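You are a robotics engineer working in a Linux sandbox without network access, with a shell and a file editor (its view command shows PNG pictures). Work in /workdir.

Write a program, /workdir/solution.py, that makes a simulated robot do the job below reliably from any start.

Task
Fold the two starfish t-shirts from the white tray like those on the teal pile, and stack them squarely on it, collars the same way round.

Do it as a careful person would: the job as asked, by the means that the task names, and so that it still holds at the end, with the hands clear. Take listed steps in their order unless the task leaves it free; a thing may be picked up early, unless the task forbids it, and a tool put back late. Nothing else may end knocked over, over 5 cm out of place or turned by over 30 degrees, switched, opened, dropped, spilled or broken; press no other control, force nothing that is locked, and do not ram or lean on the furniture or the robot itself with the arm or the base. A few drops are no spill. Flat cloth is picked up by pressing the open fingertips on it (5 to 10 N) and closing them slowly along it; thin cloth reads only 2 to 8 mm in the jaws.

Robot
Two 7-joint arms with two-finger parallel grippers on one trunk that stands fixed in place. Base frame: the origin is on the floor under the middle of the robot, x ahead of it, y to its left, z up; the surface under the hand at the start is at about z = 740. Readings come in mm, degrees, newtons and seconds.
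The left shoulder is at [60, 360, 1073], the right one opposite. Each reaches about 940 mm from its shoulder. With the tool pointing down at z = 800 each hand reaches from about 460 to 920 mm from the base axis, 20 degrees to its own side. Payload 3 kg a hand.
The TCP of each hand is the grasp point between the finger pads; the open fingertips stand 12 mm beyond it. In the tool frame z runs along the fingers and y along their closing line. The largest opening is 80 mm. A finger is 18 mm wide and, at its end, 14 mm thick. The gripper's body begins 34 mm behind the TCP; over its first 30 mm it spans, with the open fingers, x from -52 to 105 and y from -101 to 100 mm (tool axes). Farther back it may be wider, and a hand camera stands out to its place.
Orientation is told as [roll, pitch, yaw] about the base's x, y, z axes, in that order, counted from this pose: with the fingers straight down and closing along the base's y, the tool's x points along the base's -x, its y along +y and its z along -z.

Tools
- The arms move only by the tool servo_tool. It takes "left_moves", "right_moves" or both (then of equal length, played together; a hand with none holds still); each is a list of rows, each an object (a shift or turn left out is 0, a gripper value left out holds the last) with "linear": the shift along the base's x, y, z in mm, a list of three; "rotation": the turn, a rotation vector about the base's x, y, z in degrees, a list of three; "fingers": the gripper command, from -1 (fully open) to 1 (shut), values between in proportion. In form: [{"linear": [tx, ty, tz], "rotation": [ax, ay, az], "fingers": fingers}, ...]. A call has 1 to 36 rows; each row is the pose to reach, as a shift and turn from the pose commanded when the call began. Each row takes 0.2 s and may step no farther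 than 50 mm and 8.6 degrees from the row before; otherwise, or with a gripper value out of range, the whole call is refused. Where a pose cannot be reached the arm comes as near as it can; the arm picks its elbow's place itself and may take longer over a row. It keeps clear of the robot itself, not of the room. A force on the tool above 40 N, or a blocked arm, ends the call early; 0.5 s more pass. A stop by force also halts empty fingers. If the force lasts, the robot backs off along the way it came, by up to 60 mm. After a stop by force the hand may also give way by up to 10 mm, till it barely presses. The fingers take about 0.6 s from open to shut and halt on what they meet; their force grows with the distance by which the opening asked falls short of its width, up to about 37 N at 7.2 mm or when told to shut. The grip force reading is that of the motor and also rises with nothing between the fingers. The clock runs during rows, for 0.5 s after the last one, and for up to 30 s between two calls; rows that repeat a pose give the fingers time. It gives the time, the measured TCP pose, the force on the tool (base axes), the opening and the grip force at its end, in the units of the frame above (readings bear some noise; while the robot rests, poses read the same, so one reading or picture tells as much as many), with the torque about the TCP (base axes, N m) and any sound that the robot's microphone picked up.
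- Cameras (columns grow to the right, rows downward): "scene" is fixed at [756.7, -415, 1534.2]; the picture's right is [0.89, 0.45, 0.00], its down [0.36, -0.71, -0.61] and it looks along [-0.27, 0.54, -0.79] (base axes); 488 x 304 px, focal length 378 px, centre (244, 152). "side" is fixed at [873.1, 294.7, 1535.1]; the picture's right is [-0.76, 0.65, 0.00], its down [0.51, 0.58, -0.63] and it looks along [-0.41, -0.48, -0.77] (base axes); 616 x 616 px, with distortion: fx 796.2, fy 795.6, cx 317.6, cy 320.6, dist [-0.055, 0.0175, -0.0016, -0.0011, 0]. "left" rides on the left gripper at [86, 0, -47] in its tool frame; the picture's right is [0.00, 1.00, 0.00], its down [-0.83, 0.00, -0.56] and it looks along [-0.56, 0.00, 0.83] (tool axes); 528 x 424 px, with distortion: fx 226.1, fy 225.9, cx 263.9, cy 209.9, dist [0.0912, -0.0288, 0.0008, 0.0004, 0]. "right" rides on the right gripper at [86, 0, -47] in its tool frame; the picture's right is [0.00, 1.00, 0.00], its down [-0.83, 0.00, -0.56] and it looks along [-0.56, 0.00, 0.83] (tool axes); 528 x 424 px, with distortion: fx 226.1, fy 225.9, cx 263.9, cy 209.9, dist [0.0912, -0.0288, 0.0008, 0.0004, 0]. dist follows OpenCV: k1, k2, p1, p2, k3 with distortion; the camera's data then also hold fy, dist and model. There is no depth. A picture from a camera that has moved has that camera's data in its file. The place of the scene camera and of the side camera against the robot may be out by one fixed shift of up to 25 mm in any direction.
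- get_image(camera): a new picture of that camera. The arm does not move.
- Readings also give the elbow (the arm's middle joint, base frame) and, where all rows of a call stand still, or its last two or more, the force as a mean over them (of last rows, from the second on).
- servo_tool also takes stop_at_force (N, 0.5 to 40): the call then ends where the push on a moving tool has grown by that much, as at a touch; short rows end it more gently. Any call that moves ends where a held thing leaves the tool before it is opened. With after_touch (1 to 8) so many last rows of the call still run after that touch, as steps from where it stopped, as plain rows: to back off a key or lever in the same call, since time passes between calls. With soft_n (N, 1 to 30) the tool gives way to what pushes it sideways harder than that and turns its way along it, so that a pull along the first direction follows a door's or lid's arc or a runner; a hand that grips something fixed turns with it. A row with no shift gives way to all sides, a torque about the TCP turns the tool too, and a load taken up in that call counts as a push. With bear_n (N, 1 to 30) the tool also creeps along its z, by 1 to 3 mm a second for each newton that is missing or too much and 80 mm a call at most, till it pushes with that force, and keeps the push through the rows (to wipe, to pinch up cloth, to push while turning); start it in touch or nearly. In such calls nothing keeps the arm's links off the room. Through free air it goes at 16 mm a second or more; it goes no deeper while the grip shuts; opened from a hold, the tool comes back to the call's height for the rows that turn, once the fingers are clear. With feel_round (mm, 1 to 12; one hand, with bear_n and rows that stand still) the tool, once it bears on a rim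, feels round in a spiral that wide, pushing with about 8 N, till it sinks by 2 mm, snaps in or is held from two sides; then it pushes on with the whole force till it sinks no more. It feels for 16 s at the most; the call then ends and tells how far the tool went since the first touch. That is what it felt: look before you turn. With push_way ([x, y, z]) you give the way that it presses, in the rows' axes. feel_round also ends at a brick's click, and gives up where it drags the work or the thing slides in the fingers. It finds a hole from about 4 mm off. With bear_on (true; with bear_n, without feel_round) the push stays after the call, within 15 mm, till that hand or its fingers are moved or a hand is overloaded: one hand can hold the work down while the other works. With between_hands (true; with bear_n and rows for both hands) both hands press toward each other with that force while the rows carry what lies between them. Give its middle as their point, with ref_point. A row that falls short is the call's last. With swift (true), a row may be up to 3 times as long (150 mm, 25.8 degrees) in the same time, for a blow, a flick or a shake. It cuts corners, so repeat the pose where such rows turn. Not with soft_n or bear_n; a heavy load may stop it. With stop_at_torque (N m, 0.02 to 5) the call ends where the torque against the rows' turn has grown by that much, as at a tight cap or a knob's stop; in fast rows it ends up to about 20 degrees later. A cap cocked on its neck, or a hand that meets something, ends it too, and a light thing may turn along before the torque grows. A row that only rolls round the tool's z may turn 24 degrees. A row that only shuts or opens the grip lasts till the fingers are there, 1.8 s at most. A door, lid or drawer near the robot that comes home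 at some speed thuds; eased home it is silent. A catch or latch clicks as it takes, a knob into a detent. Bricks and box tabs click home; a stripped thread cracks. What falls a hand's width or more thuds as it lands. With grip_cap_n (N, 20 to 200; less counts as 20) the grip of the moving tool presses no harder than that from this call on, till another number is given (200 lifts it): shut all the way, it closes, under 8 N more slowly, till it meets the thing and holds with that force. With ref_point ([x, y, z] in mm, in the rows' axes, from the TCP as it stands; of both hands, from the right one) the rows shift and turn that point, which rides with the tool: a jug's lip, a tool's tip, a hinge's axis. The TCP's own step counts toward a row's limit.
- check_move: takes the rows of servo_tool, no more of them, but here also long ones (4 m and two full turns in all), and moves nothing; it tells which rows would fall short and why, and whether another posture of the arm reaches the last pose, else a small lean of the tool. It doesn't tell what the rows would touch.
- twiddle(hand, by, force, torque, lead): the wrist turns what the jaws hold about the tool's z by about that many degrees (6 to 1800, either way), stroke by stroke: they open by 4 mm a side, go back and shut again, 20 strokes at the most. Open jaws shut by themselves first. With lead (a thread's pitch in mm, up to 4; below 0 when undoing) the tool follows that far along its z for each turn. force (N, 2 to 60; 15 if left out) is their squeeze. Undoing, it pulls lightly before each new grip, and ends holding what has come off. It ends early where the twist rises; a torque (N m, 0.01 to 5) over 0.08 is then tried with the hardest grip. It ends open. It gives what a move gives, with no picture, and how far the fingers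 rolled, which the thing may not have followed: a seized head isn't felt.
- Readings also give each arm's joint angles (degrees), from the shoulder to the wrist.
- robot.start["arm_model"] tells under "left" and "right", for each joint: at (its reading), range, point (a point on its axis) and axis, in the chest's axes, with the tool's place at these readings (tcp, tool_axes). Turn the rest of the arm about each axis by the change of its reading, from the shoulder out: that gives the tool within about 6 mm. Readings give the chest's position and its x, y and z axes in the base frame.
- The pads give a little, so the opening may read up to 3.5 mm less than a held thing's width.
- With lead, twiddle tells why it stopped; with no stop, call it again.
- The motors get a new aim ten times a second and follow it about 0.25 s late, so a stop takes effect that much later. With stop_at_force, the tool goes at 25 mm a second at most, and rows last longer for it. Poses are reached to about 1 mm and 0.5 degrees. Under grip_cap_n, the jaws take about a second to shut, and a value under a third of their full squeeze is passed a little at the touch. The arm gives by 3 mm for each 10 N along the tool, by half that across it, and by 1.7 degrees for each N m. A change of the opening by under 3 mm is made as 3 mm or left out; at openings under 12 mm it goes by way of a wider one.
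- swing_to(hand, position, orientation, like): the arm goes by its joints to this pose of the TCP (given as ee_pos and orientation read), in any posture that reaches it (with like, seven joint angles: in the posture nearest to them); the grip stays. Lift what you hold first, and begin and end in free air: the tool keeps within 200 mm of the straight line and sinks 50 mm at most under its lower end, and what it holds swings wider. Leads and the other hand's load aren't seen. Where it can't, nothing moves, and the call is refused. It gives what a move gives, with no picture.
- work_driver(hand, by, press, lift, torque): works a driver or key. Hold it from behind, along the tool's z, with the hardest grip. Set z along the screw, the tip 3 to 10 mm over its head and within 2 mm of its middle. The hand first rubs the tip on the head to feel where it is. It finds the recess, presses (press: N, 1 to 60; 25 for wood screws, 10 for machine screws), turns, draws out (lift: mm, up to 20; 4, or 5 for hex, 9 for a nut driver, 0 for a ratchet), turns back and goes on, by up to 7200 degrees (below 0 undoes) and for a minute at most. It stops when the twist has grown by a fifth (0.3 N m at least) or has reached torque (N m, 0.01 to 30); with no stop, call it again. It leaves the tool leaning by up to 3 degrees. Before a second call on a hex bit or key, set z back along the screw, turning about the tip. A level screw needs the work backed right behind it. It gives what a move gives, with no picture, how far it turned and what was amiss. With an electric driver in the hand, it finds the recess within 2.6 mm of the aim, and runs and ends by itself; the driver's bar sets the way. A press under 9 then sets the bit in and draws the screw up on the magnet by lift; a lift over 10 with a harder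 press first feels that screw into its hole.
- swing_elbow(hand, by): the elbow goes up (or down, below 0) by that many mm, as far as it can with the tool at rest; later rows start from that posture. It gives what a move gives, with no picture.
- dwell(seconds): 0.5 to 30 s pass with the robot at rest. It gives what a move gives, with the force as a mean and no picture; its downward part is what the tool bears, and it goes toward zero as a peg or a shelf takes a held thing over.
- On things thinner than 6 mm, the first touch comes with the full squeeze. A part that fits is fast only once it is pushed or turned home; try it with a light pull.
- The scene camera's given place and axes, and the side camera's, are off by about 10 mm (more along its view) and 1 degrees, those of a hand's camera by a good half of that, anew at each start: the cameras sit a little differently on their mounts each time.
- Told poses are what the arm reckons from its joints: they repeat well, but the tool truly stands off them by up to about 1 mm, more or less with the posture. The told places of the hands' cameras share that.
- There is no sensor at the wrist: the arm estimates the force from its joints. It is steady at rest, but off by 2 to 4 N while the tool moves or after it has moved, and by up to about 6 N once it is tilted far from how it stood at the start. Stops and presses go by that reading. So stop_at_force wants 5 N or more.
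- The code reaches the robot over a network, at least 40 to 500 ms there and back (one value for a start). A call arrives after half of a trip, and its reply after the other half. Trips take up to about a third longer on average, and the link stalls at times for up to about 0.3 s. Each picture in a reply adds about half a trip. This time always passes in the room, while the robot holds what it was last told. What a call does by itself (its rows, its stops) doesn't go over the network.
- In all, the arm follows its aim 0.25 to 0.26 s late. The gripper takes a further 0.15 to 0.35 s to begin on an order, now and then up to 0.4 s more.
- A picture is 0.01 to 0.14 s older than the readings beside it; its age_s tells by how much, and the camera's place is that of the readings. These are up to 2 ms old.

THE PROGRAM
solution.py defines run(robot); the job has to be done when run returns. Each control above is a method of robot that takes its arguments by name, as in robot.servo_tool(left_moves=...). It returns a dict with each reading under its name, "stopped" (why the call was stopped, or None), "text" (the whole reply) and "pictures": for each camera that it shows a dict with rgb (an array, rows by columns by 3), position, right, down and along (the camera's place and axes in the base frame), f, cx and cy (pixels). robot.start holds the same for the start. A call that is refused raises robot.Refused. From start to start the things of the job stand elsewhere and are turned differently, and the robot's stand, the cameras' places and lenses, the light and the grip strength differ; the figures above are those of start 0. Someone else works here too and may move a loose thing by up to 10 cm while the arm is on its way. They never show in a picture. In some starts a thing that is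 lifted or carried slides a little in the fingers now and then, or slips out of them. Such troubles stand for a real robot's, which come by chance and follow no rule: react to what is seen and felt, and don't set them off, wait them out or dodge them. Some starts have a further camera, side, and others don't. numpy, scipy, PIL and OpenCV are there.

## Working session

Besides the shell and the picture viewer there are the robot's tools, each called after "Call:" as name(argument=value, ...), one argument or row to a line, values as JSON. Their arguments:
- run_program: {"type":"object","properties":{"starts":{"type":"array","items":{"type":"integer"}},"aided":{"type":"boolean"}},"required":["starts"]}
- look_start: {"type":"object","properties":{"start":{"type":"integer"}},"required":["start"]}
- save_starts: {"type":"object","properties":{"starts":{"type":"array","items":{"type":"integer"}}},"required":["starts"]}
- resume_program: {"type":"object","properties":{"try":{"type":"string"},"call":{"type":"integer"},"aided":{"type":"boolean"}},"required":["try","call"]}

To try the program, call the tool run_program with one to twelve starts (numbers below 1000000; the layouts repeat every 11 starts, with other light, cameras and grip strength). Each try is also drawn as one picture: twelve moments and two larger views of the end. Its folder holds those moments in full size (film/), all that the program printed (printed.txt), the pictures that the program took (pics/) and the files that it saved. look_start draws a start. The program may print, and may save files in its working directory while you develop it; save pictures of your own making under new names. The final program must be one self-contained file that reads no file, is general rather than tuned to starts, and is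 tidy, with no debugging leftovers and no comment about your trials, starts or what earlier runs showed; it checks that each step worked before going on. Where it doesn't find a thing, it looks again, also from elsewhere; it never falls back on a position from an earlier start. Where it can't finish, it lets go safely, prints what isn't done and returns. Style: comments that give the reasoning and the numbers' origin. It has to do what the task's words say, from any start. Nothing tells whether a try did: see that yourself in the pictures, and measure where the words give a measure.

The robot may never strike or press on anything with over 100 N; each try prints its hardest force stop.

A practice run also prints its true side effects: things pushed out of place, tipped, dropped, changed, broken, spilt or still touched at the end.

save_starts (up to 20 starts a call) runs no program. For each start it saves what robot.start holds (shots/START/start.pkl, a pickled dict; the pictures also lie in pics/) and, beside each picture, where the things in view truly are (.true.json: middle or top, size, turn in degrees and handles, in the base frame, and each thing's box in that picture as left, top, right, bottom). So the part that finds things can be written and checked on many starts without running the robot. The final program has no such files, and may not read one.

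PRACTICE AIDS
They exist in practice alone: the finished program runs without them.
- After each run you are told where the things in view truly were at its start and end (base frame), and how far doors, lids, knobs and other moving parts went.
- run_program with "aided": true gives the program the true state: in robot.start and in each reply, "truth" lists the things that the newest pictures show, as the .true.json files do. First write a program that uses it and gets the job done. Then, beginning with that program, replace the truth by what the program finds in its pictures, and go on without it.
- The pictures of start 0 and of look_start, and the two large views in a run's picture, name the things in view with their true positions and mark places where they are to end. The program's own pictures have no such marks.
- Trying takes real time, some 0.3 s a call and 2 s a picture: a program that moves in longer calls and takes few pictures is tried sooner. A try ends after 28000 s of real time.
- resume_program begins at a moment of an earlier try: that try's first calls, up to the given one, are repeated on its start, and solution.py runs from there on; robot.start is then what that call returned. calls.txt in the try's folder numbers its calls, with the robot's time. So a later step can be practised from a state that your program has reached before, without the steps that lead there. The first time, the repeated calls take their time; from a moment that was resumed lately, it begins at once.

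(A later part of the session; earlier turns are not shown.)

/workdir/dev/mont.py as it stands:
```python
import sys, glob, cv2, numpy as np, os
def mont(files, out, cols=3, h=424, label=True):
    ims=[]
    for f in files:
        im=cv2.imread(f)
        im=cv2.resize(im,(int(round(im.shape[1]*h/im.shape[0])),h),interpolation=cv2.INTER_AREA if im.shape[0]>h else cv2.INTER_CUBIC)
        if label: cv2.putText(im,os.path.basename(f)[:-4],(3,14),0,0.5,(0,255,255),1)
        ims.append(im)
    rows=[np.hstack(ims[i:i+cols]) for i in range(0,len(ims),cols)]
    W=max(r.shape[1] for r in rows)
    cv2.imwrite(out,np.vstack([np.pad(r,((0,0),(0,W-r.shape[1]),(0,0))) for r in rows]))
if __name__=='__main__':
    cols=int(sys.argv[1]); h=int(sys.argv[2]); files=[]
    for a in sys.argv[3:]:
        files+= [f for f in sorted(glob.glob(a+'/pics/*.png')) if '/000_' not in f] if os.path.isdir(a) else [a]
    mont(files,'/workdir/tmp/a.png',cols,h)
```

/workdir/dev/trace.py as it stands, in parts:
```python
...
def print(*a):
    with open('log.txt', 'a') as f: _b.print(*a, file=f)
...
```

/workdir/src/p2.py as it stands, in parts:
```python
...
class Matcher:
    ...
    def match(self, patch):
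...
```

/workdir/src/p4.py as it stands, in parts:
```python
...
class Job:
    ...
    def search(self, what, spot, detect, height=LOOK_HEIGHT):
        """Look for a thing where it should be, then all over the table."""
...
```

View /workdir/start0/pics/000_scene.png

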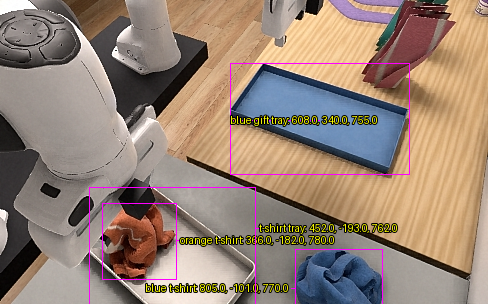

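View /workdir/tmp/a.png

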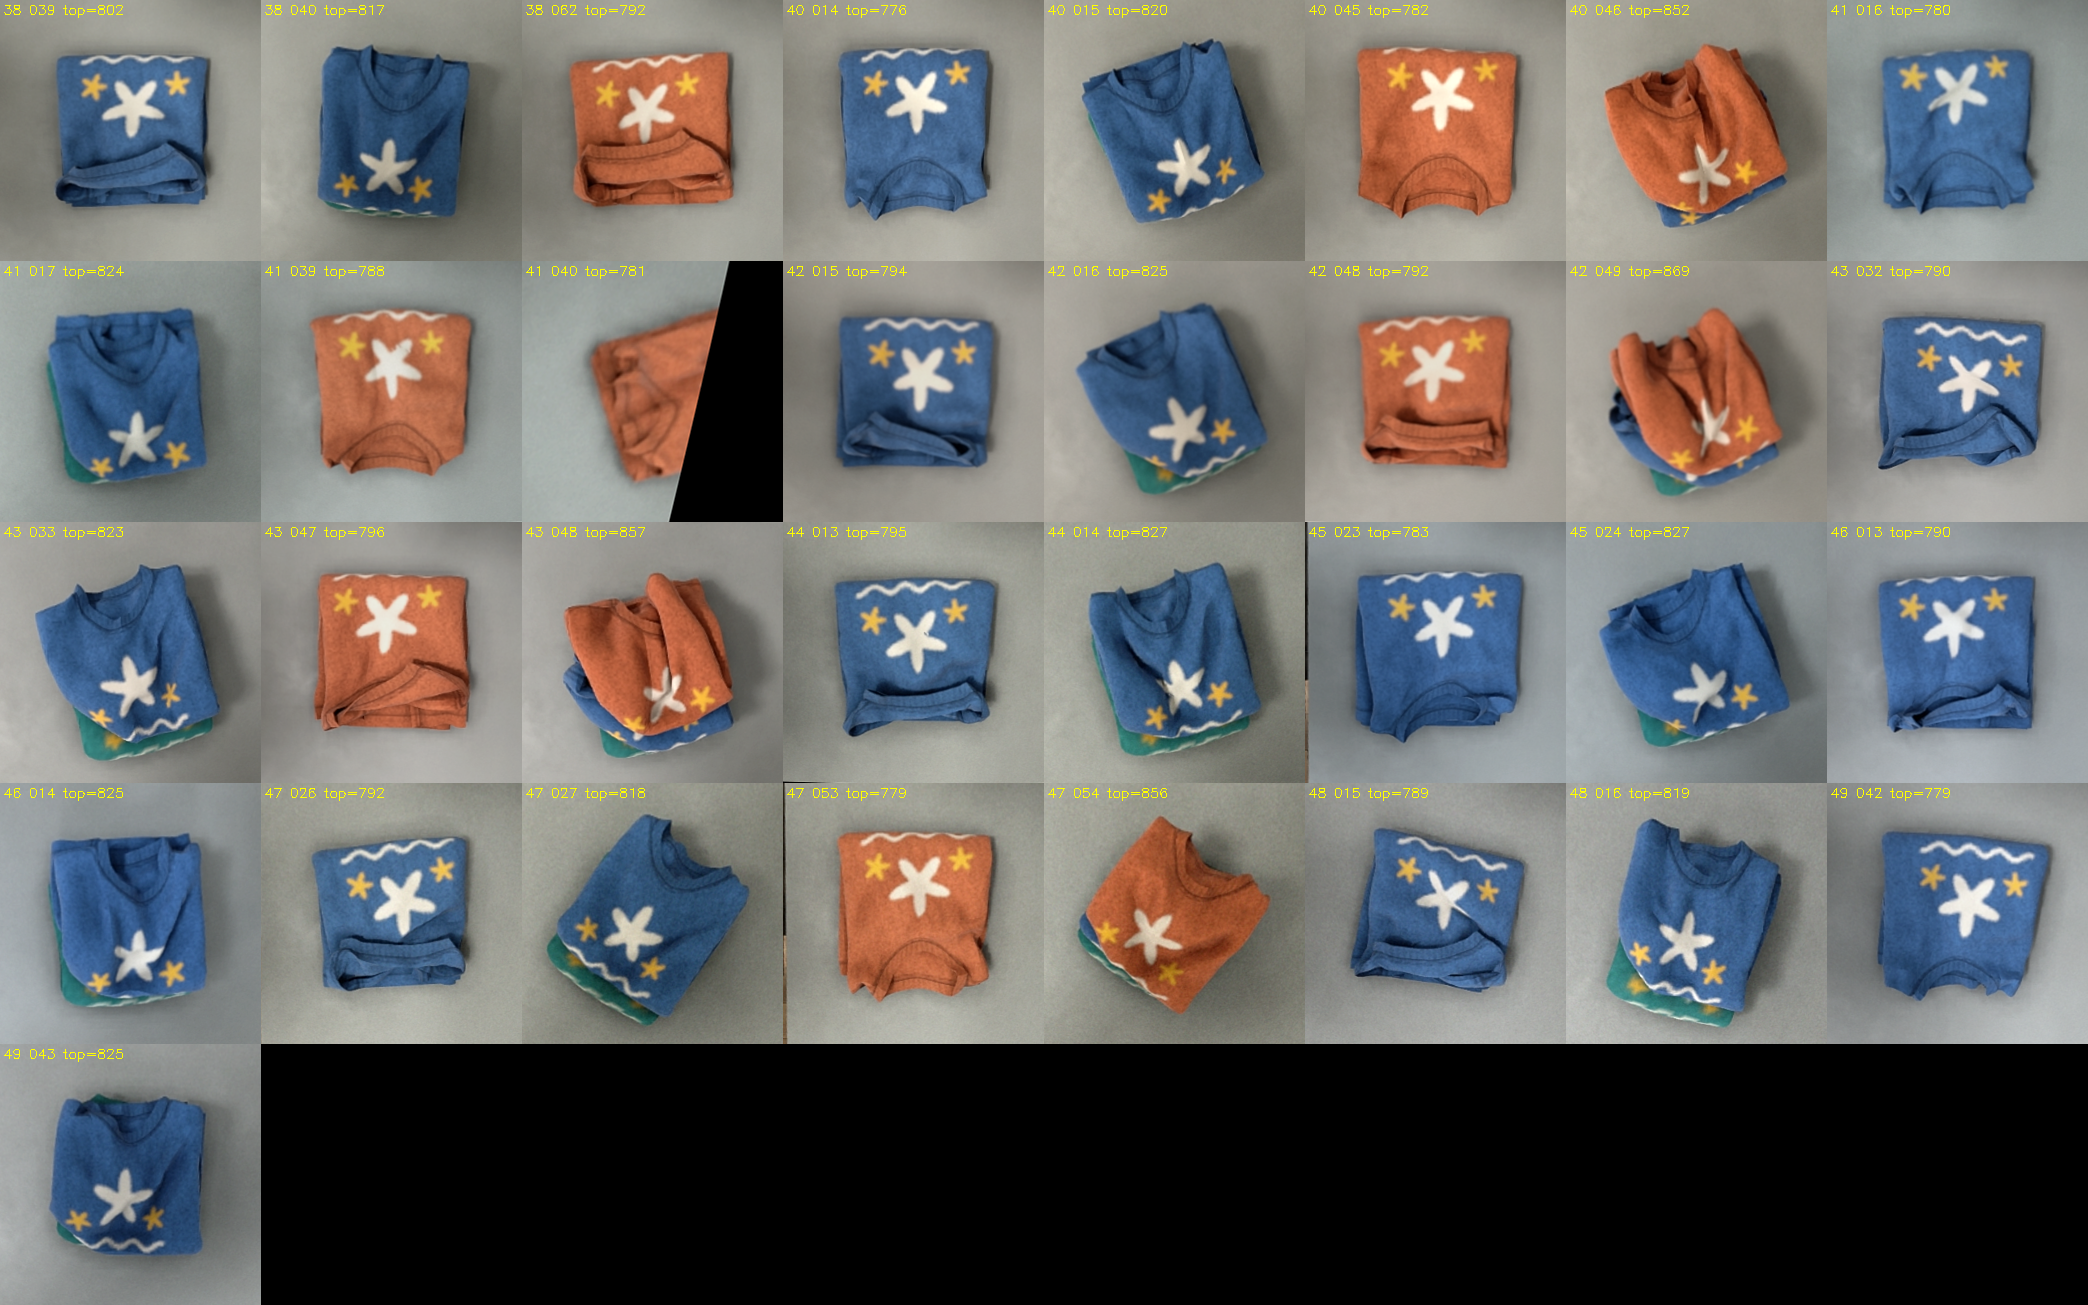

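```bash
cd /workdir; cat shots/0/*/000_right.true.json 2>/dev/null | head -120; ls shots/0 shots/0/*; cat runs/023_start41/printed.txt | tail; grep -h " T " runs/023_start4[1-2]/log.txt | tail -30
```

```text
{"time_s": 0.0, "things": [{"name": "orange t-shirt", "centre": [366.0, -182.0, 780.0], "corners": [[282.0, -212.0, 754.0], [411.0, -269.0, 748.0], [454.0, -145.0, 759.0], [311.0, -88.0, 763.0]], "top_z": 861.0, "own_corners": [[451.0, -178.0, 751.0], [374.0, -150.0, 746.0], [308.0, -102.0, 747.0], [383.0, -265.0, 751.0]], "lies_open": 0.19, "neck": [281.0, -203.0, 755.0], "box": [244, -8, 406, 92]}, {"name": "blue t-shirt", "centre": [805.0, -101.0, 770.0], "corners": [[732.0, -139.0, 772.0], [851.0, -181.0, 745.0], [879.0, -30.0, 744.0], [756.0, -38.0, 748.0]], "top_z": 840.0, "own_corners": [[844.0, -67.0, 742.0], [849.0, -128.0, 741.0], [840.0, -174.0, 741.0], [767.0, -81.0, 741.0]], "lies_open": 0.2, "neck": [834.0, -152.0, 768.0], "box": [290, 239, 373, 305]}, {"name": "t-shirt tray", "centre": [452.0, -193.0, 762.0], "size": [190.0, 360.0, 45.0], "yaw": -102.0, "tilt": 0, "foot_top_z": [740.0, 785.0], "box": [218, -8, 436, 219]}, {"name": "blue gift tray", "centre": [608.0, 340.0, 755.0], "size": [220.0, 440.0, 30.0], "yaw": -90.0, "tilt": 0, "foot_top_z": [740.0, 770.0], "box": [479, 201, 536, 286]}]}shots/0/start.pkl

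shots/0:
pics
start.pkl

shots/0/pics:
000_left.json
000_left.png
000_left.true.json
000_right.json
000_right.png
000_right.true.json
000_scene.json
000_scene.png
000_scene.true.json
000_side.json
000_side.png
000_side.true.json
end 673.5 4635
  T blue t-shirt [462.0, -729.0, 796.0] [[526.0, -666.0, 790.0], [558.0, -732.0, 793.0], [469.0, -720.0, 795.0], [433.0, -716.0, 803.0]] [529.0, -684.0, 787.0] 825.0
  T blue t-shirt [462.0, -729.0, 796.0] [[526.0, -666.0, 790.0], [558.0, -732.0, 793.0], [469.0, -720.0, 795.0], [433.0, -716.0, 803.0]] [529.0, -684.0, 787.0] 825.0
  T blue t-shirt [462.0, -729.0, 796.0] [[526.0, -666.0, 790.0], [558.0, -732.0, 793.0], [469.0, -720.0, 795.0], [433.0, -716.0, 803.0]] [529.0, -684.0, 787.0] 825.0
  T blue t-shirt [462.0, -729.0, 796.0] [[526.0, -666.0, 790.0], [558.0, -732.0, 793.0], [469.0, -720.0, 795.0], [433.0, -716.0, 803.0]] [529.0, -684.0, 787.0] 825.0
  T blue t-shirt [462.0, -729.0, 796.0] [[526.0, -666.0, 790.0], [558.0, -732.0, 793.0], [469.0, -720.0, 795.0], [433.0, -716.0, 803.0]] [529.0, -684.0, 787.0] 825.0
  T blue t-shirt [462.0, -729.0, 796.0] [[526.0, -666.0, 790.0], [558.0, -732.0, 793.0], [469.0, -720.0, 795.0], [433.0, -716.0, 803.0]] [529.0, -684.0, 787.0] 825.0
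  T blue t-shirt [462.0, -729.0, 796.0] [[526.0, -666.0, 790.0], [558.0, -732.0, 793.0], [469.0, -720.0, 795.0], [433.0, -716.0, 803.0]] [529.0, -684.0, 787.0] 825.0
  T blue t-shirt [462.0, -729.0, 796.0] [[526.0, -666.0, 790.0], [558.0, -732.0, 793.0], [469.0, -720.0, 795.0], [433.0, -716.0, 803.0]] [529.0, -684.0, 787.0] 825.0
  T blue t-shirt [462.0, -729.0, 796.0] [[526.0, -666.0, 790.0], [558.0, -732.0, 793.0], [469.0, -720.0, 795.0], [433.0, -716.0, 803.0]] [529.0, -684.0, 787.0] 825.0
  T blue t-shirt [462.0, -729.0, 796.0] [[526.0, -666.0, 790.0], [558.0, -732.0, 793.0], [469.0, -720.0, 795.0], [433.0, -716.0, 803.0]] [529.0, -684.0, 787.0] 825.0
  T blue t-shirt [462.0, -729.0, 796.0] [[526.0, -666.0, 790.0], [558.0, -732.0, 793.0], [469.0, -720.0, 795.0], [433.0, -716.0, 803.0]] [529.0, -684.0, 787.0] 825.0
  T blue t-shirt [462.0, -729.0, 796.0] [[526.0, -666.0, 790.0], [558.0, -732.0, 793.0], [469.0, -720.0, 795.0], [433.0, -716.0, 803.0]] [529.0, -684.0, 787.0] 825.0
  T blue t-shirt [462.0, -729.0, 796.0] [[526.0, -666.0, 790.0], [558.0, -732.0, 793.0], [469.0, -720.0, 795.0], [433.0, -716.0, 803.0]] [529.0, -684.0, 787.0] 825.0
  T blue t-shirt [462.0, -729.0, 796.0] [[526.0, -666.0, 790.0], [558.0, -732.0, 793.0], [469.0, -720.0, 795.0], [433.0, -716.0, 803.0]] [529.0, -684.0, 787.0] 825.0
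  T blue t-shirt [462.0, -729.0, 796.0] [[526.0, -666.0, 790.0], [558.0, -732.0, 793.0], [469.0, -720.0, 795.0], [433.0, -716.0, 803.0]] [529.0, -684.0, 787.0] 825.0
  T blue t-shirt [462.0, -729.0, 796.0] [[526.0, -666.0, 790.0], [558.0, -732.0, 793.0], [469.0, -720.0, 795.0], [433.0, -716.0, 803.0]] [529.0, -684.0, 787.0] 825.0
  T blue t-shirt [462.0, -729.0, 796.0] [[526.0, -666.0, 790.0], [558.0, -732.0, 793.0], [469.0, -720.0, 795.0], [433.0, -716.0, 803.0]] [529.0, -684.0, 787.0] 825.0
  T blue t-shirt [462.0, -729.0, 796.0] [[526.0, -666.0, 790.0], [558.0, -732.0, 793.0], [469.0, -720.0, 795.0], [433.0, -716.0, 803.0]] [529.0, -684.0, 787.0] 825.0
  T teal [451.0, -729.0, 770.0] -67.0
  T blue t-shirt [462.0, -729.0, 796.0] [[526.0, -666.0, 790.0], [558.0, -732.0, 793.0], [469.0, -720.0, 795.0], [433.0, -716.0, 803.0]] [529.0, -684.0, 787.0] 825.0
  T orange t-shirt [475.0, -734.0, 821.0] [[540.0, -661.0, 789.0], [540.0, -730.0, 788.0], [496.0, -726.0, 819.0], [483.0, -725.0, 812.0]] [543.0, -705.0, 798.0] 869.0
  T blue t-shirt [440.0, -734.0, 798.0] [[447.0, -694.0, 819.0], [459.0, -770.0, 814.0], [454.0, -721.0, 793.0], [424.0, -714.0, 799.0]] [447.0, -717.0, 813.0] 844.0
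  T teal [451.0, -729.0, 770.0] -67.0
  T orange t-shirt [475.0, -734.0, 821.0] [[540.0, -661.0, 789.0], [540.0, -730.0, 788.0], [496.0, -726.0, 819.0], [483.0, -725.0, 812.0]] [543.0, -705.0, 798.0] 869.0
  T blue t-shirt [440.0, -734.0, 798.0] [[447.0, -694.0, 819.0], [459.0, -770.0, 814.0], [454.0, -721.0, 793.0], [424.0, -714.0, 799.0]] [447.0, -717.0, 813.0] 844.0
  T teal [451.0, -729.0, 770.0] -67.0
  T orange t-shirt [475.0, -734.0, 821.0] [[540.0, -661.0, 789.0], [540.0, -730.0, 788.0], [496.0, -726.0, 819.0], [483.0, -725.0, 812.0]] [543.0, -705.0, 798.0] 869.0
  T blue t-shirt [440.0, -734.0, 798.0] [[447.0, -694.0, 819.0], [459.0, -770.0, 814.0], [454.0, -721.0, 793.0], [424.0, -714.0, 799.0]] [447.0, -717.0, 813.0] 844.0
  T orange t-shirt [475.0, -734.0, 821.0] [[540.0, -661.0, 789.0], [540.0, -730.0, 788.0], [496.0, -726.0, 819.0], [483.0, -725.0, 812.0]] [543.0, -705.0, 798.0] 869.0
  T blue t-shirt [440.0, -734.0, 798.0] [[447.0, -694.0, 819.0], [459.0, -770.0, 814.0], [454.0, -721.0, 793.0], [424.0, -714.0, 799.0]] [447.0, -717.0, 813.0] 844.0
```

```bash
cd /workdir; for d in runs/01[0-7]_*; do echo $d; ls $d/pics | grep png | tr '\n' ' '; echo; done; for i in 7 8 9 10 11; do echo "--- exp$i"; cat dev/exp$i.py; done
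```

```text
runs/010_start5
109_right.png 117_side.png 118_left.png 120_side.png 125_right.png 127_right.png 
runs/011_start5
126_right.png 131_right.png 132_side.png 134_side.png 135_right.png 136_left.png 139_right.png 141_right.png 144_right.png 146_right.png 
runs/012_start5
127_right.png 131_right.png 134_side.png 135_right.png 137_right.png 139_right.png 143_right.png 145_right.png 
runs/013_start5
127_right.png 133_right.png 136_right.png 138_right.png 
runs/014_start5
110_right.png 115_side.png 116_left.png 119_side.png 123_right.png 125_right.png 
runs/015_start5
124_right.png 130_right.png 134_right.png 136_right.png 
runs/016_start5
125_right.png 129_right.png 132_right.png 135_right.png 137_right.png 
runs/017_start5
125_right.png 132_right.png 133_side.png 136_right.png 139_right.png 141_right.png 
--- exp7
GAP, INSIDE, TILT = 56, 48, 8
def run(robot):
    A = Arms(robot); edge = 50; th = -3.; u = way(th); v = way(th+90); c = np.array([600., -200.])
    P = cloth_points(robot.start['pictures']['right'], True, edge, c, 748)
    S, T = (P - c) @ u, (P - c) @ v
    mid = (np.percentile(T, 1) + np.percentile(T, 99))/2; m = np.abs(T - mid) < 12
    top = np.percentile(S[m], 99.5); print('packet', top)
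    yaw = th + 90; R = tipped(Y(yaw), -u, TILT)
    g = c + mid*v + (top - INSIDE + GAP/2 + 12*np.sin(np.radians(TILT)))*u
    A.play([{'left': dict(p=[560, 120, 900], R=rot_of([0, -30, 80]) if 0 else rot_of([0, -25, 75]), gap=80), 'right': dict(p=at(g, 850), R=R, gap=GAP)}], tag='pre')
    pinch(A, {'right': (g, R)}, gap=GAP, rise=14, hover=850, n=7)
    A.pic('right')
    A.play([{'right': dict(p=at(g - 20*u, 830))}, {'right': dict(p=at(g - 80*u, 930), R=Y(yaw))}, {'right': dict(p=at(g - 140*u, 1010))}], tag='lift')
    A.pic('side'); A.pic('right')
    pc, ph = np.array([457., -842.]), -4.; d = way(ph); R0 = rot_of([0, 0, ph - 90])
    A.play([{'right': dict(p=[480, -550, 1020], yaw=(yaw + ph - 90)/2)}, {'right': dict(p=at(pc - 95*d, 1010), R=R0)}], tag='carry')
    A.pic('right')
    A.play([{'right': dict(p=at(pc - 88*d, 965), R=R0)}, {'right': dict(p=at(pc - 20*d, 915), R=tipped(R0, -d, 12))},
            {'right': dict(p=at(pc + 45*d, 850), R=tipped(R0, -d, 25))}, {'right': dict(p=at(pc + 80*d, 803), R=tipped(R0, -d, 35))}], tag='place', step=30)
    A.pic('right')
    A.play([{'right': dict(gap=45)}, {'right': dict(p=A.p['right'] + at(50*d, 60))}], tag='let go')
    A.play([{'right': dict(**look_pose('right', pc, 330), gap=80)}], tag='look')
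    A.pic('right')
    A.play([{'right': look_pose('right', pc + [0, 200], 130, -90, -5)}], tag='look')
    A.pic('right')
--- exp8
GAP, INSIDE, TILT = 46, 36, 12
def run(robot):
    A = Arms(robot); edge = 50; th = -3.; u = way(th); v = way(th+90); c = np.array([600., -200.])
    P = cloth_points(robot.start['pictures']['right'], True, edge, c, 752)
    S, T = (P - c) @ u, (P - c) @ v
    mid = (np.percentile(T, 1) + np.percentile(T, 99))/2; m = np.abs(T - mid) < 20
    fold, top = S[m].min(), S.max()
    yaw = th + 90; R = tipped(Y(yaw), u, TILT)
    g = c + mid*v + (fold + INSIDE - GAP/2 - 12*np.sin(np.radians(TILT)))*u
    A.play([{'right': dict(p=at(g, 850), R=R, gap=GAP)}], tag='pre')
    pinch(A, {'right': (g, R)}, gap=GAP, rise=16, hover=850, n=7)
    pc, ph = np.array([457., -842.]), -4.; d = way(ph); y1 = ph + 90
    e = g + 150*u; f = pc + 100*d
    glide(A, 'right', [(0, A.p['right'], yaw, TILT), (.4, at(g + 15*u, 810), yaw, 20), (.8, at(g + 70*u, 895), yaw, 20), (1.2, at(g + 130*u, 950), yaw, 15),
        (1.6, at(e + .07*(f-e), 985), yaw, 15), (2.0, at(e + .3*(f-e), 995), yaw, 15), (2.6, at(e + .75*(f-e), 995), y1, 15), (3.0, at(e + .95*(f-e), 992), y1, 15), (3.4, at(f, 975), y1, 15),
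        (3.8, at(pc + 60*d, 935), y1, 20), (4.4, at(pc - 20*d, 870), y1, 30), (5.0, at(pc - 72*d, 820), y1, 38), (5.4, at(pc - 84*d, 806), y1, 40)])
    A.pic('right')
    A.play([{'right': dict(gap=45)}, {'right': dict(p=A.p['right'] + at(-50*d, 60))}], tag='let go')
    A.play([{'right': dict(**look_pose('right', pc, 330), gap=80)}], tag='look')
    A.pic('right')
    A.play([{'right': look_pose('right', pc + [0, 230], 140, -90, -15)}], tag='look')
    A.pic('right')
--- exp9
def run(robot):
    A = Arms(robot); edge = 50; th = -3.; u = way(th); v = way(th+90); c = np.array([510., -195.])
    P = cloth_points(robot.start['pictures']['right'], True, edge, c, 748)
    S, T = (P - c) @ u, (P - c) @ v
    top, hem = S.max(), S.min()
    m = np.abs(S - top + 50) < 8; lo, hi = T[m].min(), T[m].max()
    m = np.abs(S - hem - 25) < 8; mid = (T[m].min() + T[m].max())/2
    print('strip', top, hem, lo, hi, mid)
    G, ends = {}, {}
    for h, s in (('left', 1), ('right', -1)):
        x = (lo + hi)/2 + s*61
        e = S[np.abs(T - x) < 6].max() - 16
        G[h] = c + x*v + e*u; ends[h] = c + (mid + s*61)*v + (hem + top - e + 4)*u
    print(G, ends)
    for tl in (14, 17, 20, 23):
        goals = {h: (G[h], tipped(Y(th - 90*s), -s*v, tl)) for h, s in (('left', 1), ('right', -1))}
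        pre = {h: (at(goals[h][0] + s*25*v, 850), goals[h][1]) for h, s in (('left', 1), ('right', -1))}
        if check(A, [pre, {h: (at(G[h], 830), goals[h][1]) for h in HANDS}, {h: (at(G[h], 756), goals[h][1]) for h in HANDS},
                     {h: (at((G[h]+ends[h])/2, 870), goals[h][1]) for h in HANDS}, {h: (at(ends[h], 778), goals[h][1]) for h in HANDS}]): break
    print('tilt', tl)
    A.play([{h: dict(p=pre[h][0], R=pre[h][1], gap=38) for h in HANDS}], tag='pre')
    pinch(A, goals, gap=38, rise=14, n=6)
    A.pic('side'); A.pic('left')
    arc(A, goals, ends, 776, n=12, height=0.6)
    A.pic('side')
    let_go(A, HANDS, gap=38)
    A.play([{'left': dict(p=[400, 60, 900], yaw=-70)}], tag='off')
    look(A, [420, -200], 350)
    A.play([{'right': look_pose('right', [420, -400], 140, 90, -15)}], tag='look')
    A.pic('right')
--- exp10
GAP, INSIDE, TILT = 44, 34, 12
def run(robot):
    A = Arms(robot); edge = 50; th = 178.; u = way(th); v = way(th+90); c = np.array([420., -195.])
    fold, mid = -87., -5.
    yaw = th - 90; R = tipped(Y(yaw), u, TILT)
    g = c + mid*v + (fold + INSIDE - GAP/2 - 12*np.sin(np.radians(TILT)))*u
    A.play([{'right': dict(p=at(g, 850), R=R, gap=GAP)}], tag='pre')
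    pinch(A, {'right': (g, R)}, gap=GAP, rise=16, hover=850, n=6)
    A.pic('right')
    pc, ph = np.array([457., -842.]), -4.; d = way(ph); y1 = ph - 90
    f = pc + 100*d
    glide2(A, 'right', [(0, A.p['right'], yaw, TILT), (.4, at(g + [0, -5], 815), yaw - 5, 5), (.8, at(g + [5, -40], 895), yaw - 25, 0), (1.2, at(g + [25, -160], 955), yaw - 55, 0),
        (1.6, at(g + [50, -330], 980), yaw - 90, 0), (2.0, at(g + [65, -490], 985), yaw - 125, 0), (2.4, at(f + [10, 50], 985), y1 + 25, 0), (2.8, at(f, 972), y1 + 3, 0),
        (3.2, at(pc + 60*d, 938), y1, 0), (3.8, at(pc - 15*d, 875), y1, 0), (4.4, at(pc - 62*d, 825), y1, 5), (4.8, at(pc - 76*d, 806), y1, 12)])
    A.pic('right')
    A.play([{'right': dict(gap=45)}, {'right': dict(p=A.p['right'] + at(-30*d, 60))}], tag='let go')
    A.play([{'right': dict(**look_pose('right', pc, 330), gap=80)}], tag='look')
    A.pic('right')
    A.play([{'right': look_pose('right', pc + [0, 200], 160, -90, -10)}], tag='look')
    A.pic('right')
--- exp11
GAP, INSIDE, TILT = 44, 34, 12
def run(robot):
    A = Arms(robot); edge = 50; th = 178.; u = way(th); v = way(th+90); c = np.array([420., -195.])
    A.play([{'right': dict(p=[707, -704, 900], yaw=-90, gap=40)}, {'right': dict(p=[707, -704, 772])}, {'n': 4, 'right': dict(gap=0)},
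            {'right': dict(p=[842, -640, 773])}, {'n': 3, 'right': dict(gap=40)}, {'right': dict(p=[820, -640, 900])}], tag='tray')
    fold, mid = -87., -5.
    yaw = th - 90; R = tipped(Y(yaw), u, TILT)
    g = c + mid*v + (fold + INSIDE - GAP/2 - 12*np.sin(np.radians(TILT)))*u
    A.play([{'right': dict(p=at(g, 880), R=R, gap=GAP)}], tag='pre')
    pinch(A, {'right': (g, R)}, gap=GAP, rise=16, hover=850, n=6)
    pc, ph = np.array([457., -842.]), -4.; d = way(ph); y1 = ph - 90
    Lt = 130; P0 = g + Lt*u; P1 = pc + 270*d; a = heading(P1 - P0)
    keys = []; t = 0
    def key(P, hd, z, dt, tilt=TILT):
        nonlocal t; t += dt; keys.append((t, at(P + Lt*way(hd), z), hd + 90, tilt))
    key(P0, -2, 757, 0)
    key(P0, -2 + (a+2)/3, 764, .5); key(P0, -2 + (a+2)*2/3, 764, .4); key(P0 + .03*(P1-P0), a, 764, .4)
    key(P0 + .5*(P1-P0), a, 764, 1.6); key(P0 + .97*(P1-P0), a, 764, 1.6)
    for k in (1, 2, 3, 4): key(P1, a + (ph - 180 - a)*k/4, 764, .5)
    glide2(A, 'right', keys, 'drag')
    A.pic('right'); A.pic('side')
    glide2(A, 'right', [(0, A.p['right'], y1, TILT), (.4, at(pc + 135*d, 810), y1, 15), (.8, at(pc + 115*d, 850), y1, 20), (1.4, at(pc + 50*d, 850), y1, 20), (2.0, at(pc - 20*d, 830), y1, 20), (2.6, at(pc - 70*d, 808), y1, 15), (3.0, at(pc - 86*d, 803), y1, 12)], 'climb')
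    A.pic('right')
    A.play([{'right': dict(gap=45)}, {'right': dict(p=A.p['right'] + at(-30*d, 60))}], tag='let go')
    A.play([{'right': dict(**look_pose('right', pc, 330), gap=80)}], tag='look')
    A.pic('right')
    A.play([{'right': look_pose('right', pc + [0, 200], 160, -90, -10)}], tag='look')
    A.pic('right')
```

```bash
cd /workdir; python3 dev/mont.py 5 330 runs/011_start5/pics/{131_right,139_right,141_right,144_right,146_right}.png runs/012_start5/pics/{131_right,135_right,139_right,143_right,145_right}.png runs/013_start5/pics/{127,133,136,138}_right.png runs/015_start5/pics/134_right.png runs/016_start5/pics/{129,132,135,137}_right.png runs/017_start5/pics/132_right.png runs/017_start5/pics/{136,139,141}_right.png runs/014_start5/pics/{123,125}_right.png
```

```text
(no output)
```

View /workdir/tmp/a.png

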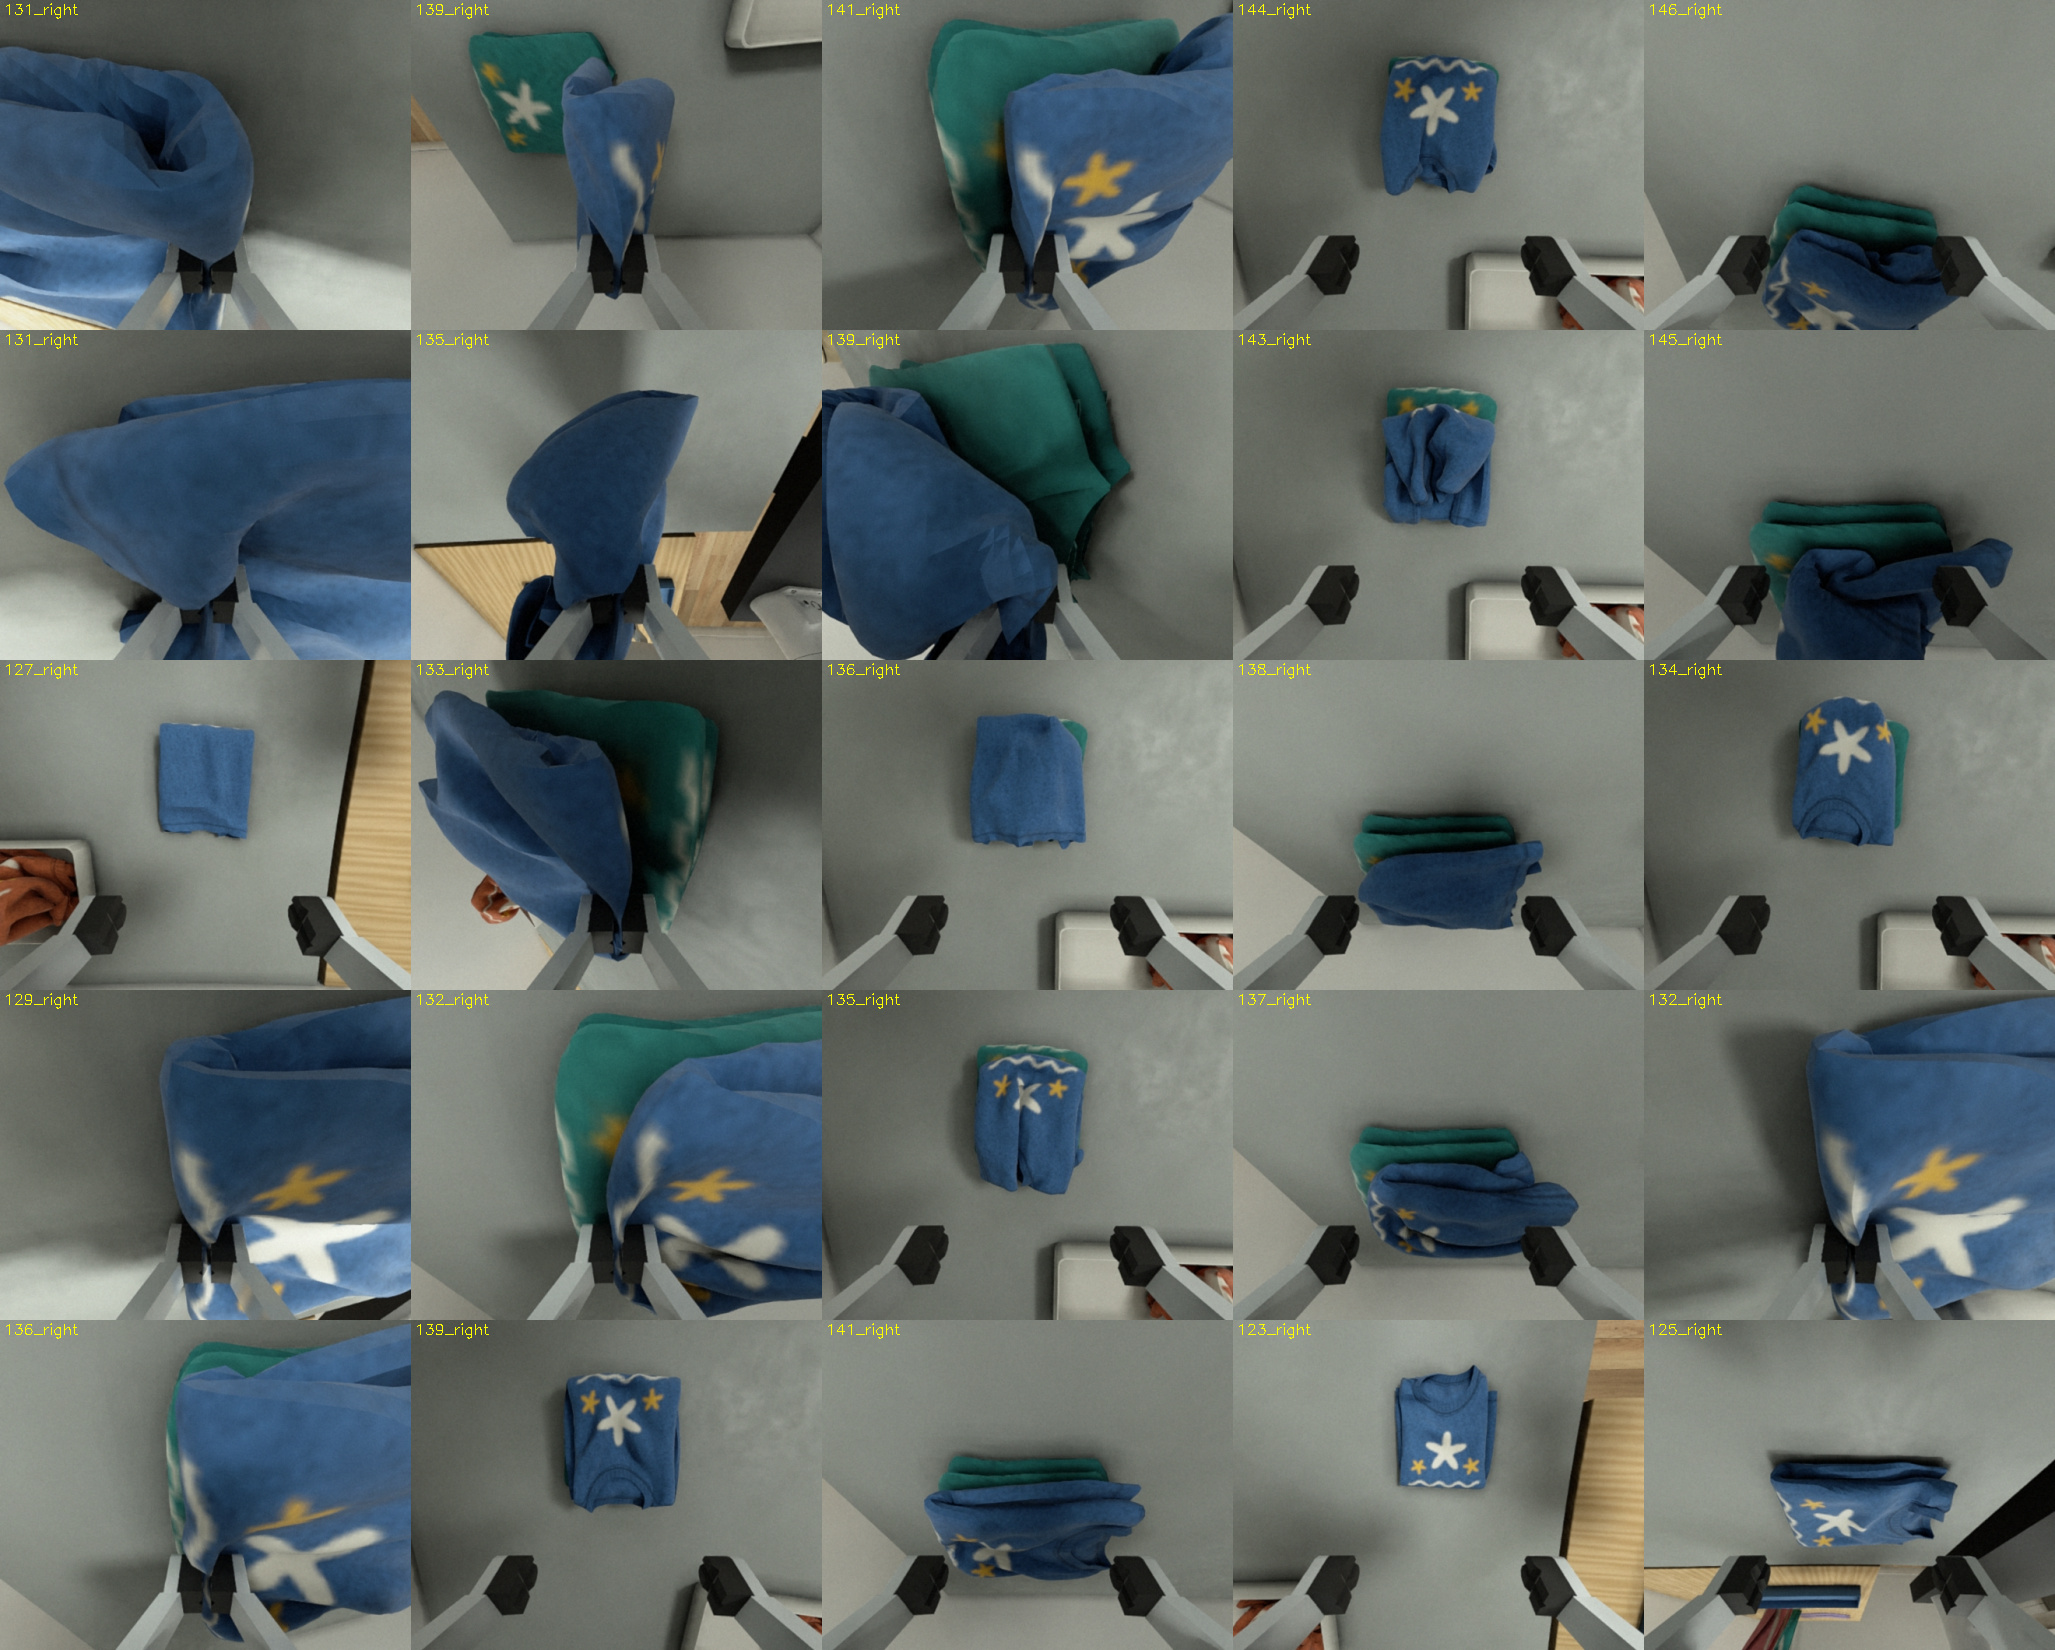

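```bash
cd /workdir; cat > tmp/story.py <<'E'
import sys,re,glob
for lf in sorted(glob.glob(f'runs/{sys.argv[1]}_*/log.txt')):
    out=[]; t=0; v=0; last=''
    for l in open(lf):
        m=re.search(r' t=\s*([\d.]+) dt',l)
        if m:
            t=float(m[1]); w=l.split()[1]
            for k,s in (('draw_out','D'),('shake_out','S'),('fold_side','side'),('fold_in_half','half'),('draw_onto','PILE')):
                if k in w and last!=s and not (s=='S' and 'draw_out' in w): out.append(s); last=s; break
        m=re.match(r'  VIEW (\d+) (\w+)',l)
        if m: v=int(m[1]); col=m[2]
        m=re.match(r'  LIE ov=([\d.]+) s=\S+ up=(\w+) at \S.*ang=(\S+) fold=(\S+),(\S+)',l)
        if m: out.append(f"[{v}:{m[1][2:4]}{'U' if m[2]=='True' else ''}{'' if m[5]=='400' else 'c'} {m[3]}]"); last=''
        m=re.match(r'  FLAT (\w+)',l)
        if m: out.append('FLAT' if m[1]=='True' else 'nf')
        m=re.match(r'  LAY depth (\d+) line (\S+)',l)
        if m: out.append({'335':'sh','367':'hem','295':'dg','395':'sl','355':'ss'}[m[1]]); last=''
        if l.startswith('Setback'): out.append(f'<{l[9:40].strip()} t={t:.0f}>'); last=''
    print(lf.split('/')[1][-2:],' '.join(out),f't={t:.0f}\n')
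E
python3 tmp/story.py 023
```

```text
38 [3:45Uc -128] D S <the left hand is empty t=70> [8:62Uc -123] S <the left hand is empty t=94> [11:66Uc 145] S dg [13:95c 2] hem [14:95Uc -2] ss [15:96c 68] hem [16:92 -0] nf sh [17:94 2] nf hem [18:94c -0] nf sh [19:93c 1] nf sh [20:96c 4] nf hem [21:94 -2] nf S dg [23:92c 138] sl [24:91c 131] sh [25:96Uc -4] sl [26:92c 81] sh <the blue shirt doesn't lie flat t=530> [29:97c 0] nf hem [30:96c 3] nf sh [31:97c -1] nf hem [32:95 2] nf sh [33:97c 1] nf hem [34:95 1] nf sh [35:97 1] FLAT PILE <the orange shirt isn't folded n t=792> <the orange shirt isn't folded n t=803> [51:47c -94] D S dg [55:88Uc 135] sh [56:94c 2] nf hem [57:92 -0] nf sh [58:96 3] FLAT PILE t=1024

39 [3:44c 83] D S <the left hand is empty t=74> [8:64c 25] S dg [10:93Uc -139] sh [11:94c 10] nf hem [12:95 1] nf hem [13:94 2] nf sh [14:97 0] nf sh [15:96 0] nf hem [16:95 1] nf sh [17:97 -0] nf sh [18:97 0] nf S dg <stopped in row 15 (right hand): t=390> <a hand fell short of its aim t=407> <a hand fell short of its aim t=420> <a hand fell short of its aim t=433> t=438

40 [3:44Uc 111] D S dg [7:91Uc 140] sh [8:94c 4] nf hem [9:93 2] nf sh [10:96 2] FLAT PILE [18:46c -95] D S dg [22:90Uc 136] sh [23:96c 2] nf hem [24:94 -3] nf sh [25:96 1] FLAT <the right hand is empty t=507> [30:88c -6] <the left hand is empty t=533> [33:87c -7] <the left hand is empty t=556> [36:87c -5] S dg [38:94Uc -79] sl [39:95 -89] hem [40:95 -1] nf sh [41:97c 1] FLAT PILE t=811

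41 [3:43Uc -144] D S dg [7:84Uc 39] S dg [9:94Uc -145] sh [10:93c 8] nf hem [11:95 2] nf sh [12:98 1] FLAT PILE [20:44c -93] D S dg <stopped in row 14 (left hand): t=358> [26:61c -107] D S dg [30:87Uc -124] sh [31:87c -3] nf sl [32:91Uc 125] sh [33:94c -6] nf hem [34:95c -3] nf sh [35:96 2] FLAT PILE <a hand fell short of its aim t=644> <a hand fell short of its aim t=654> <a hand fell short of its aim t=665> <a hand fell short of its aim t=670> t=674

42 [3:46Uc 153] D S dg [7:91c -146] sh [8:95 -4] nf sh [9:95 1] nf hem [10:96c 1] nf sh [11:97 -2] FLAT PILE <the orange shirt isn't folded n t=296> <the orange shirt isn't folded n t=309> <the orange shirt isn't folded n t=321> [31:45c -90] D S dg [36:77c -120] S dg [38:93c -153] sl [39:92Uc -126] sh [40:96c 3] nf hem [41:92 1] nf hem [42:95c -1] nf hem [43:95c 0] nf sh [44:96 -1] FLAT PILE t=713

43 [2:44Uc -109] D S dg [6:96Uc -118] sl [7:94c -85] hem [8:94 -3] nf sh [9:97 -1] FLAT <stopped in row 4 (right hand): t=215> [15:87c 6] S dg [17:88Uc -138] S dg [19:89Uc -143] S dg [21:93Uc -145] S dg [23:89c -153] S dg [25:89Uc -140] sh [26:94c 4] nf hem [27:93 -1] nf sh [28:97 3] FLAT PILE [36:46c -94] D S dg [40:91Uc 137] sh [41:95c -1] nf hem [42:94 -2] nf sh [43:96 2] FLAT PILE t=864

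44 [3:44Uc 133] D S dg [7:90c 1] hem [8:93 0] nf sh [9:97 0] FLAT PILE [17:47Uc 64] D S <the right hand is empty t=316> [23:63c -112] S dg [25:93Uc -59] sl [26:93 -86] hem [27:93c -0] nf ss [28:96Uc 116] sl [29:92c 85] sh [30:97c 1] nf hem [31:92 -1] nf sh [32:97c 0] nf hem [33:96c 1] nf S dg [35:76c 139] S dg [37:94c 10] hem [38:94c 1] nf sh [39:95 2] nf hem <the orange shirt doesn't lie fl t=794> [42:94 1] nf sh [43:95 0] nf hem [44:94 -1] nf sh [45:96c 2] nf hem [46:95c -1] nf sh [47:96c 3] nf hem [48:95c 1] nf t=974

45 [2:44Uc 120] D S dg [6:94Uc 130] sl [7:93c 86] sh [8:97c 1] nf hem [9:93 0] nf sh [10:95 -1] nf sh [11:97c -0] nf hem [12:95 -0] nf sh [13:96 -2] nf sh [14:95 1] nf S dg [16:96Uc -144] sh [17:97c 1] nf hem [18:94 -7] nf sh [19:97 0] FLAT PILE [27:45c -87] D S dg [31:89Uc 67] sl [32:95 82] sh [33:96 2] nf sh [34:96c -0] nf hem [35:93 -0] nf sh [36:97c 1] nf hem [37:94 -7] sh [38:96 1] nf hem [39:95 -3] nf S dg [41:93c 145] sl [42:94U 91] t=894

46 [3:44Uc -154] D S dg [7:94c -5] hem [8:96c 3] nf sh [9:97 -2] FLAT PILE [17:48Uc -91] D S dg [21:89Uc 139] sh [22:93c 5] nf hem [23:94c 4] nf sh [24:93 2] nf sh [25:93 1] nf sh [26:95c 0] nf hem [27:94c -0] nf sh [28:95 2] nf sh [29:97c 2] nf S dg [31:90c -133] sl [32:91Uc -123] S dg <the left hand is empty t=621> [36:75Uc 53] S dg <the right hand is empty t=670> [40:62c 55] S dg <stopped in row 15 (left hand): t=724> [44:69c 178] D S dg [48:93c 138] sh [49:95Uc 1] sl [50:95 86] sh [51:96 0] nf sh [52:96c -1] nf hem [53:95c 0] nf t=962

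47 [3:45Uc 93] D S dg [7:92Uc 145] sh [8:95c 4] nf hem [9:92c 4] nf sh [10:97 -4] FLAT <a side isn't folded straight t=215> [15:86c 171] S dg [17:88Uc -132] sh [18:95c -1] nf sl [19:92U 125] sh [20:96c -0] nf hem [21:93 -1] nf sh [22:97c 1] FLAT PILE <the orange shirt isn't folded n t=498> [34:45c -94] D S dg [38:88Uc 138] sh [39:93c 9] nf hem [40:91 2] nf sh [41:95 3] FLAT <the right hand is empty t=673> [45:96c 1] nf sl [46:96Uc -126] sh [47:97c 3] nf hem [48:93 1] nf sh [49:97 1] FLAT PILE t=919

48 [3:46Uc 117] D S dg [7:91c -150] sl [8:92c -125] sl [9:95c -88] hem [10:94 3] nf sh [11:97c -2] FLAT PILE [19:44c -87] D S dg [23:90Uc 149] sh [24:94c 6] nf hem [25:93c -2] nf hem [26:94c -1] nf hem [27:93c -4] nf hem [28:93c 1] nf hem [29:94c -0] hem [30:94c 3] nf hem [31:94c -1] S <the right hand is empty t=603> [35:68Uc -71] S dg [37:89c -126] S dg [39:90c -137] sl [40:93Uc -124] sh [41:95c 1] nf hem [42:93c -0] nf hem [43:93c -1] nf sh [44:94 4] nf sh [45:93 2] nf hem [46:93c -1] nf hem [47:93c 0] nf S dg <stopped in row 17 (right hand): t=949> t=952

49 [3:44Uc 148] D S <the left hand is empty t=65> [8:62Uc -124] S dg [10:92Uc -77] sl [11:92c -91] sh [12:98Uc -2] sl [13:93c 81] sh [14:98 1] nf sh [15:98c 1] nf hem [16:94 -1] nf sh [17:96 1] nf sh [18:94 -1] nf S dg [20:90Uc -60] ss [21:87c 116] S dg [23:90Uc -131] sl [24:92Uc -165] hem <the blue shirt doesn't lie flat t=507> [27:89c -9] ss [28:91Uc 121] sh [29:96c 2] nf hem [30:93c 4] nf sh [31:96 -1] nf sh [32:96 1] nf sh [33:97c 1] nf hem [34:96c -3] nf sh [35:97c 2] nf S dg [37:96Uc -143] sh [38:95 -4] FLAT PILE [46:48Uc 62] D S t=952
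```

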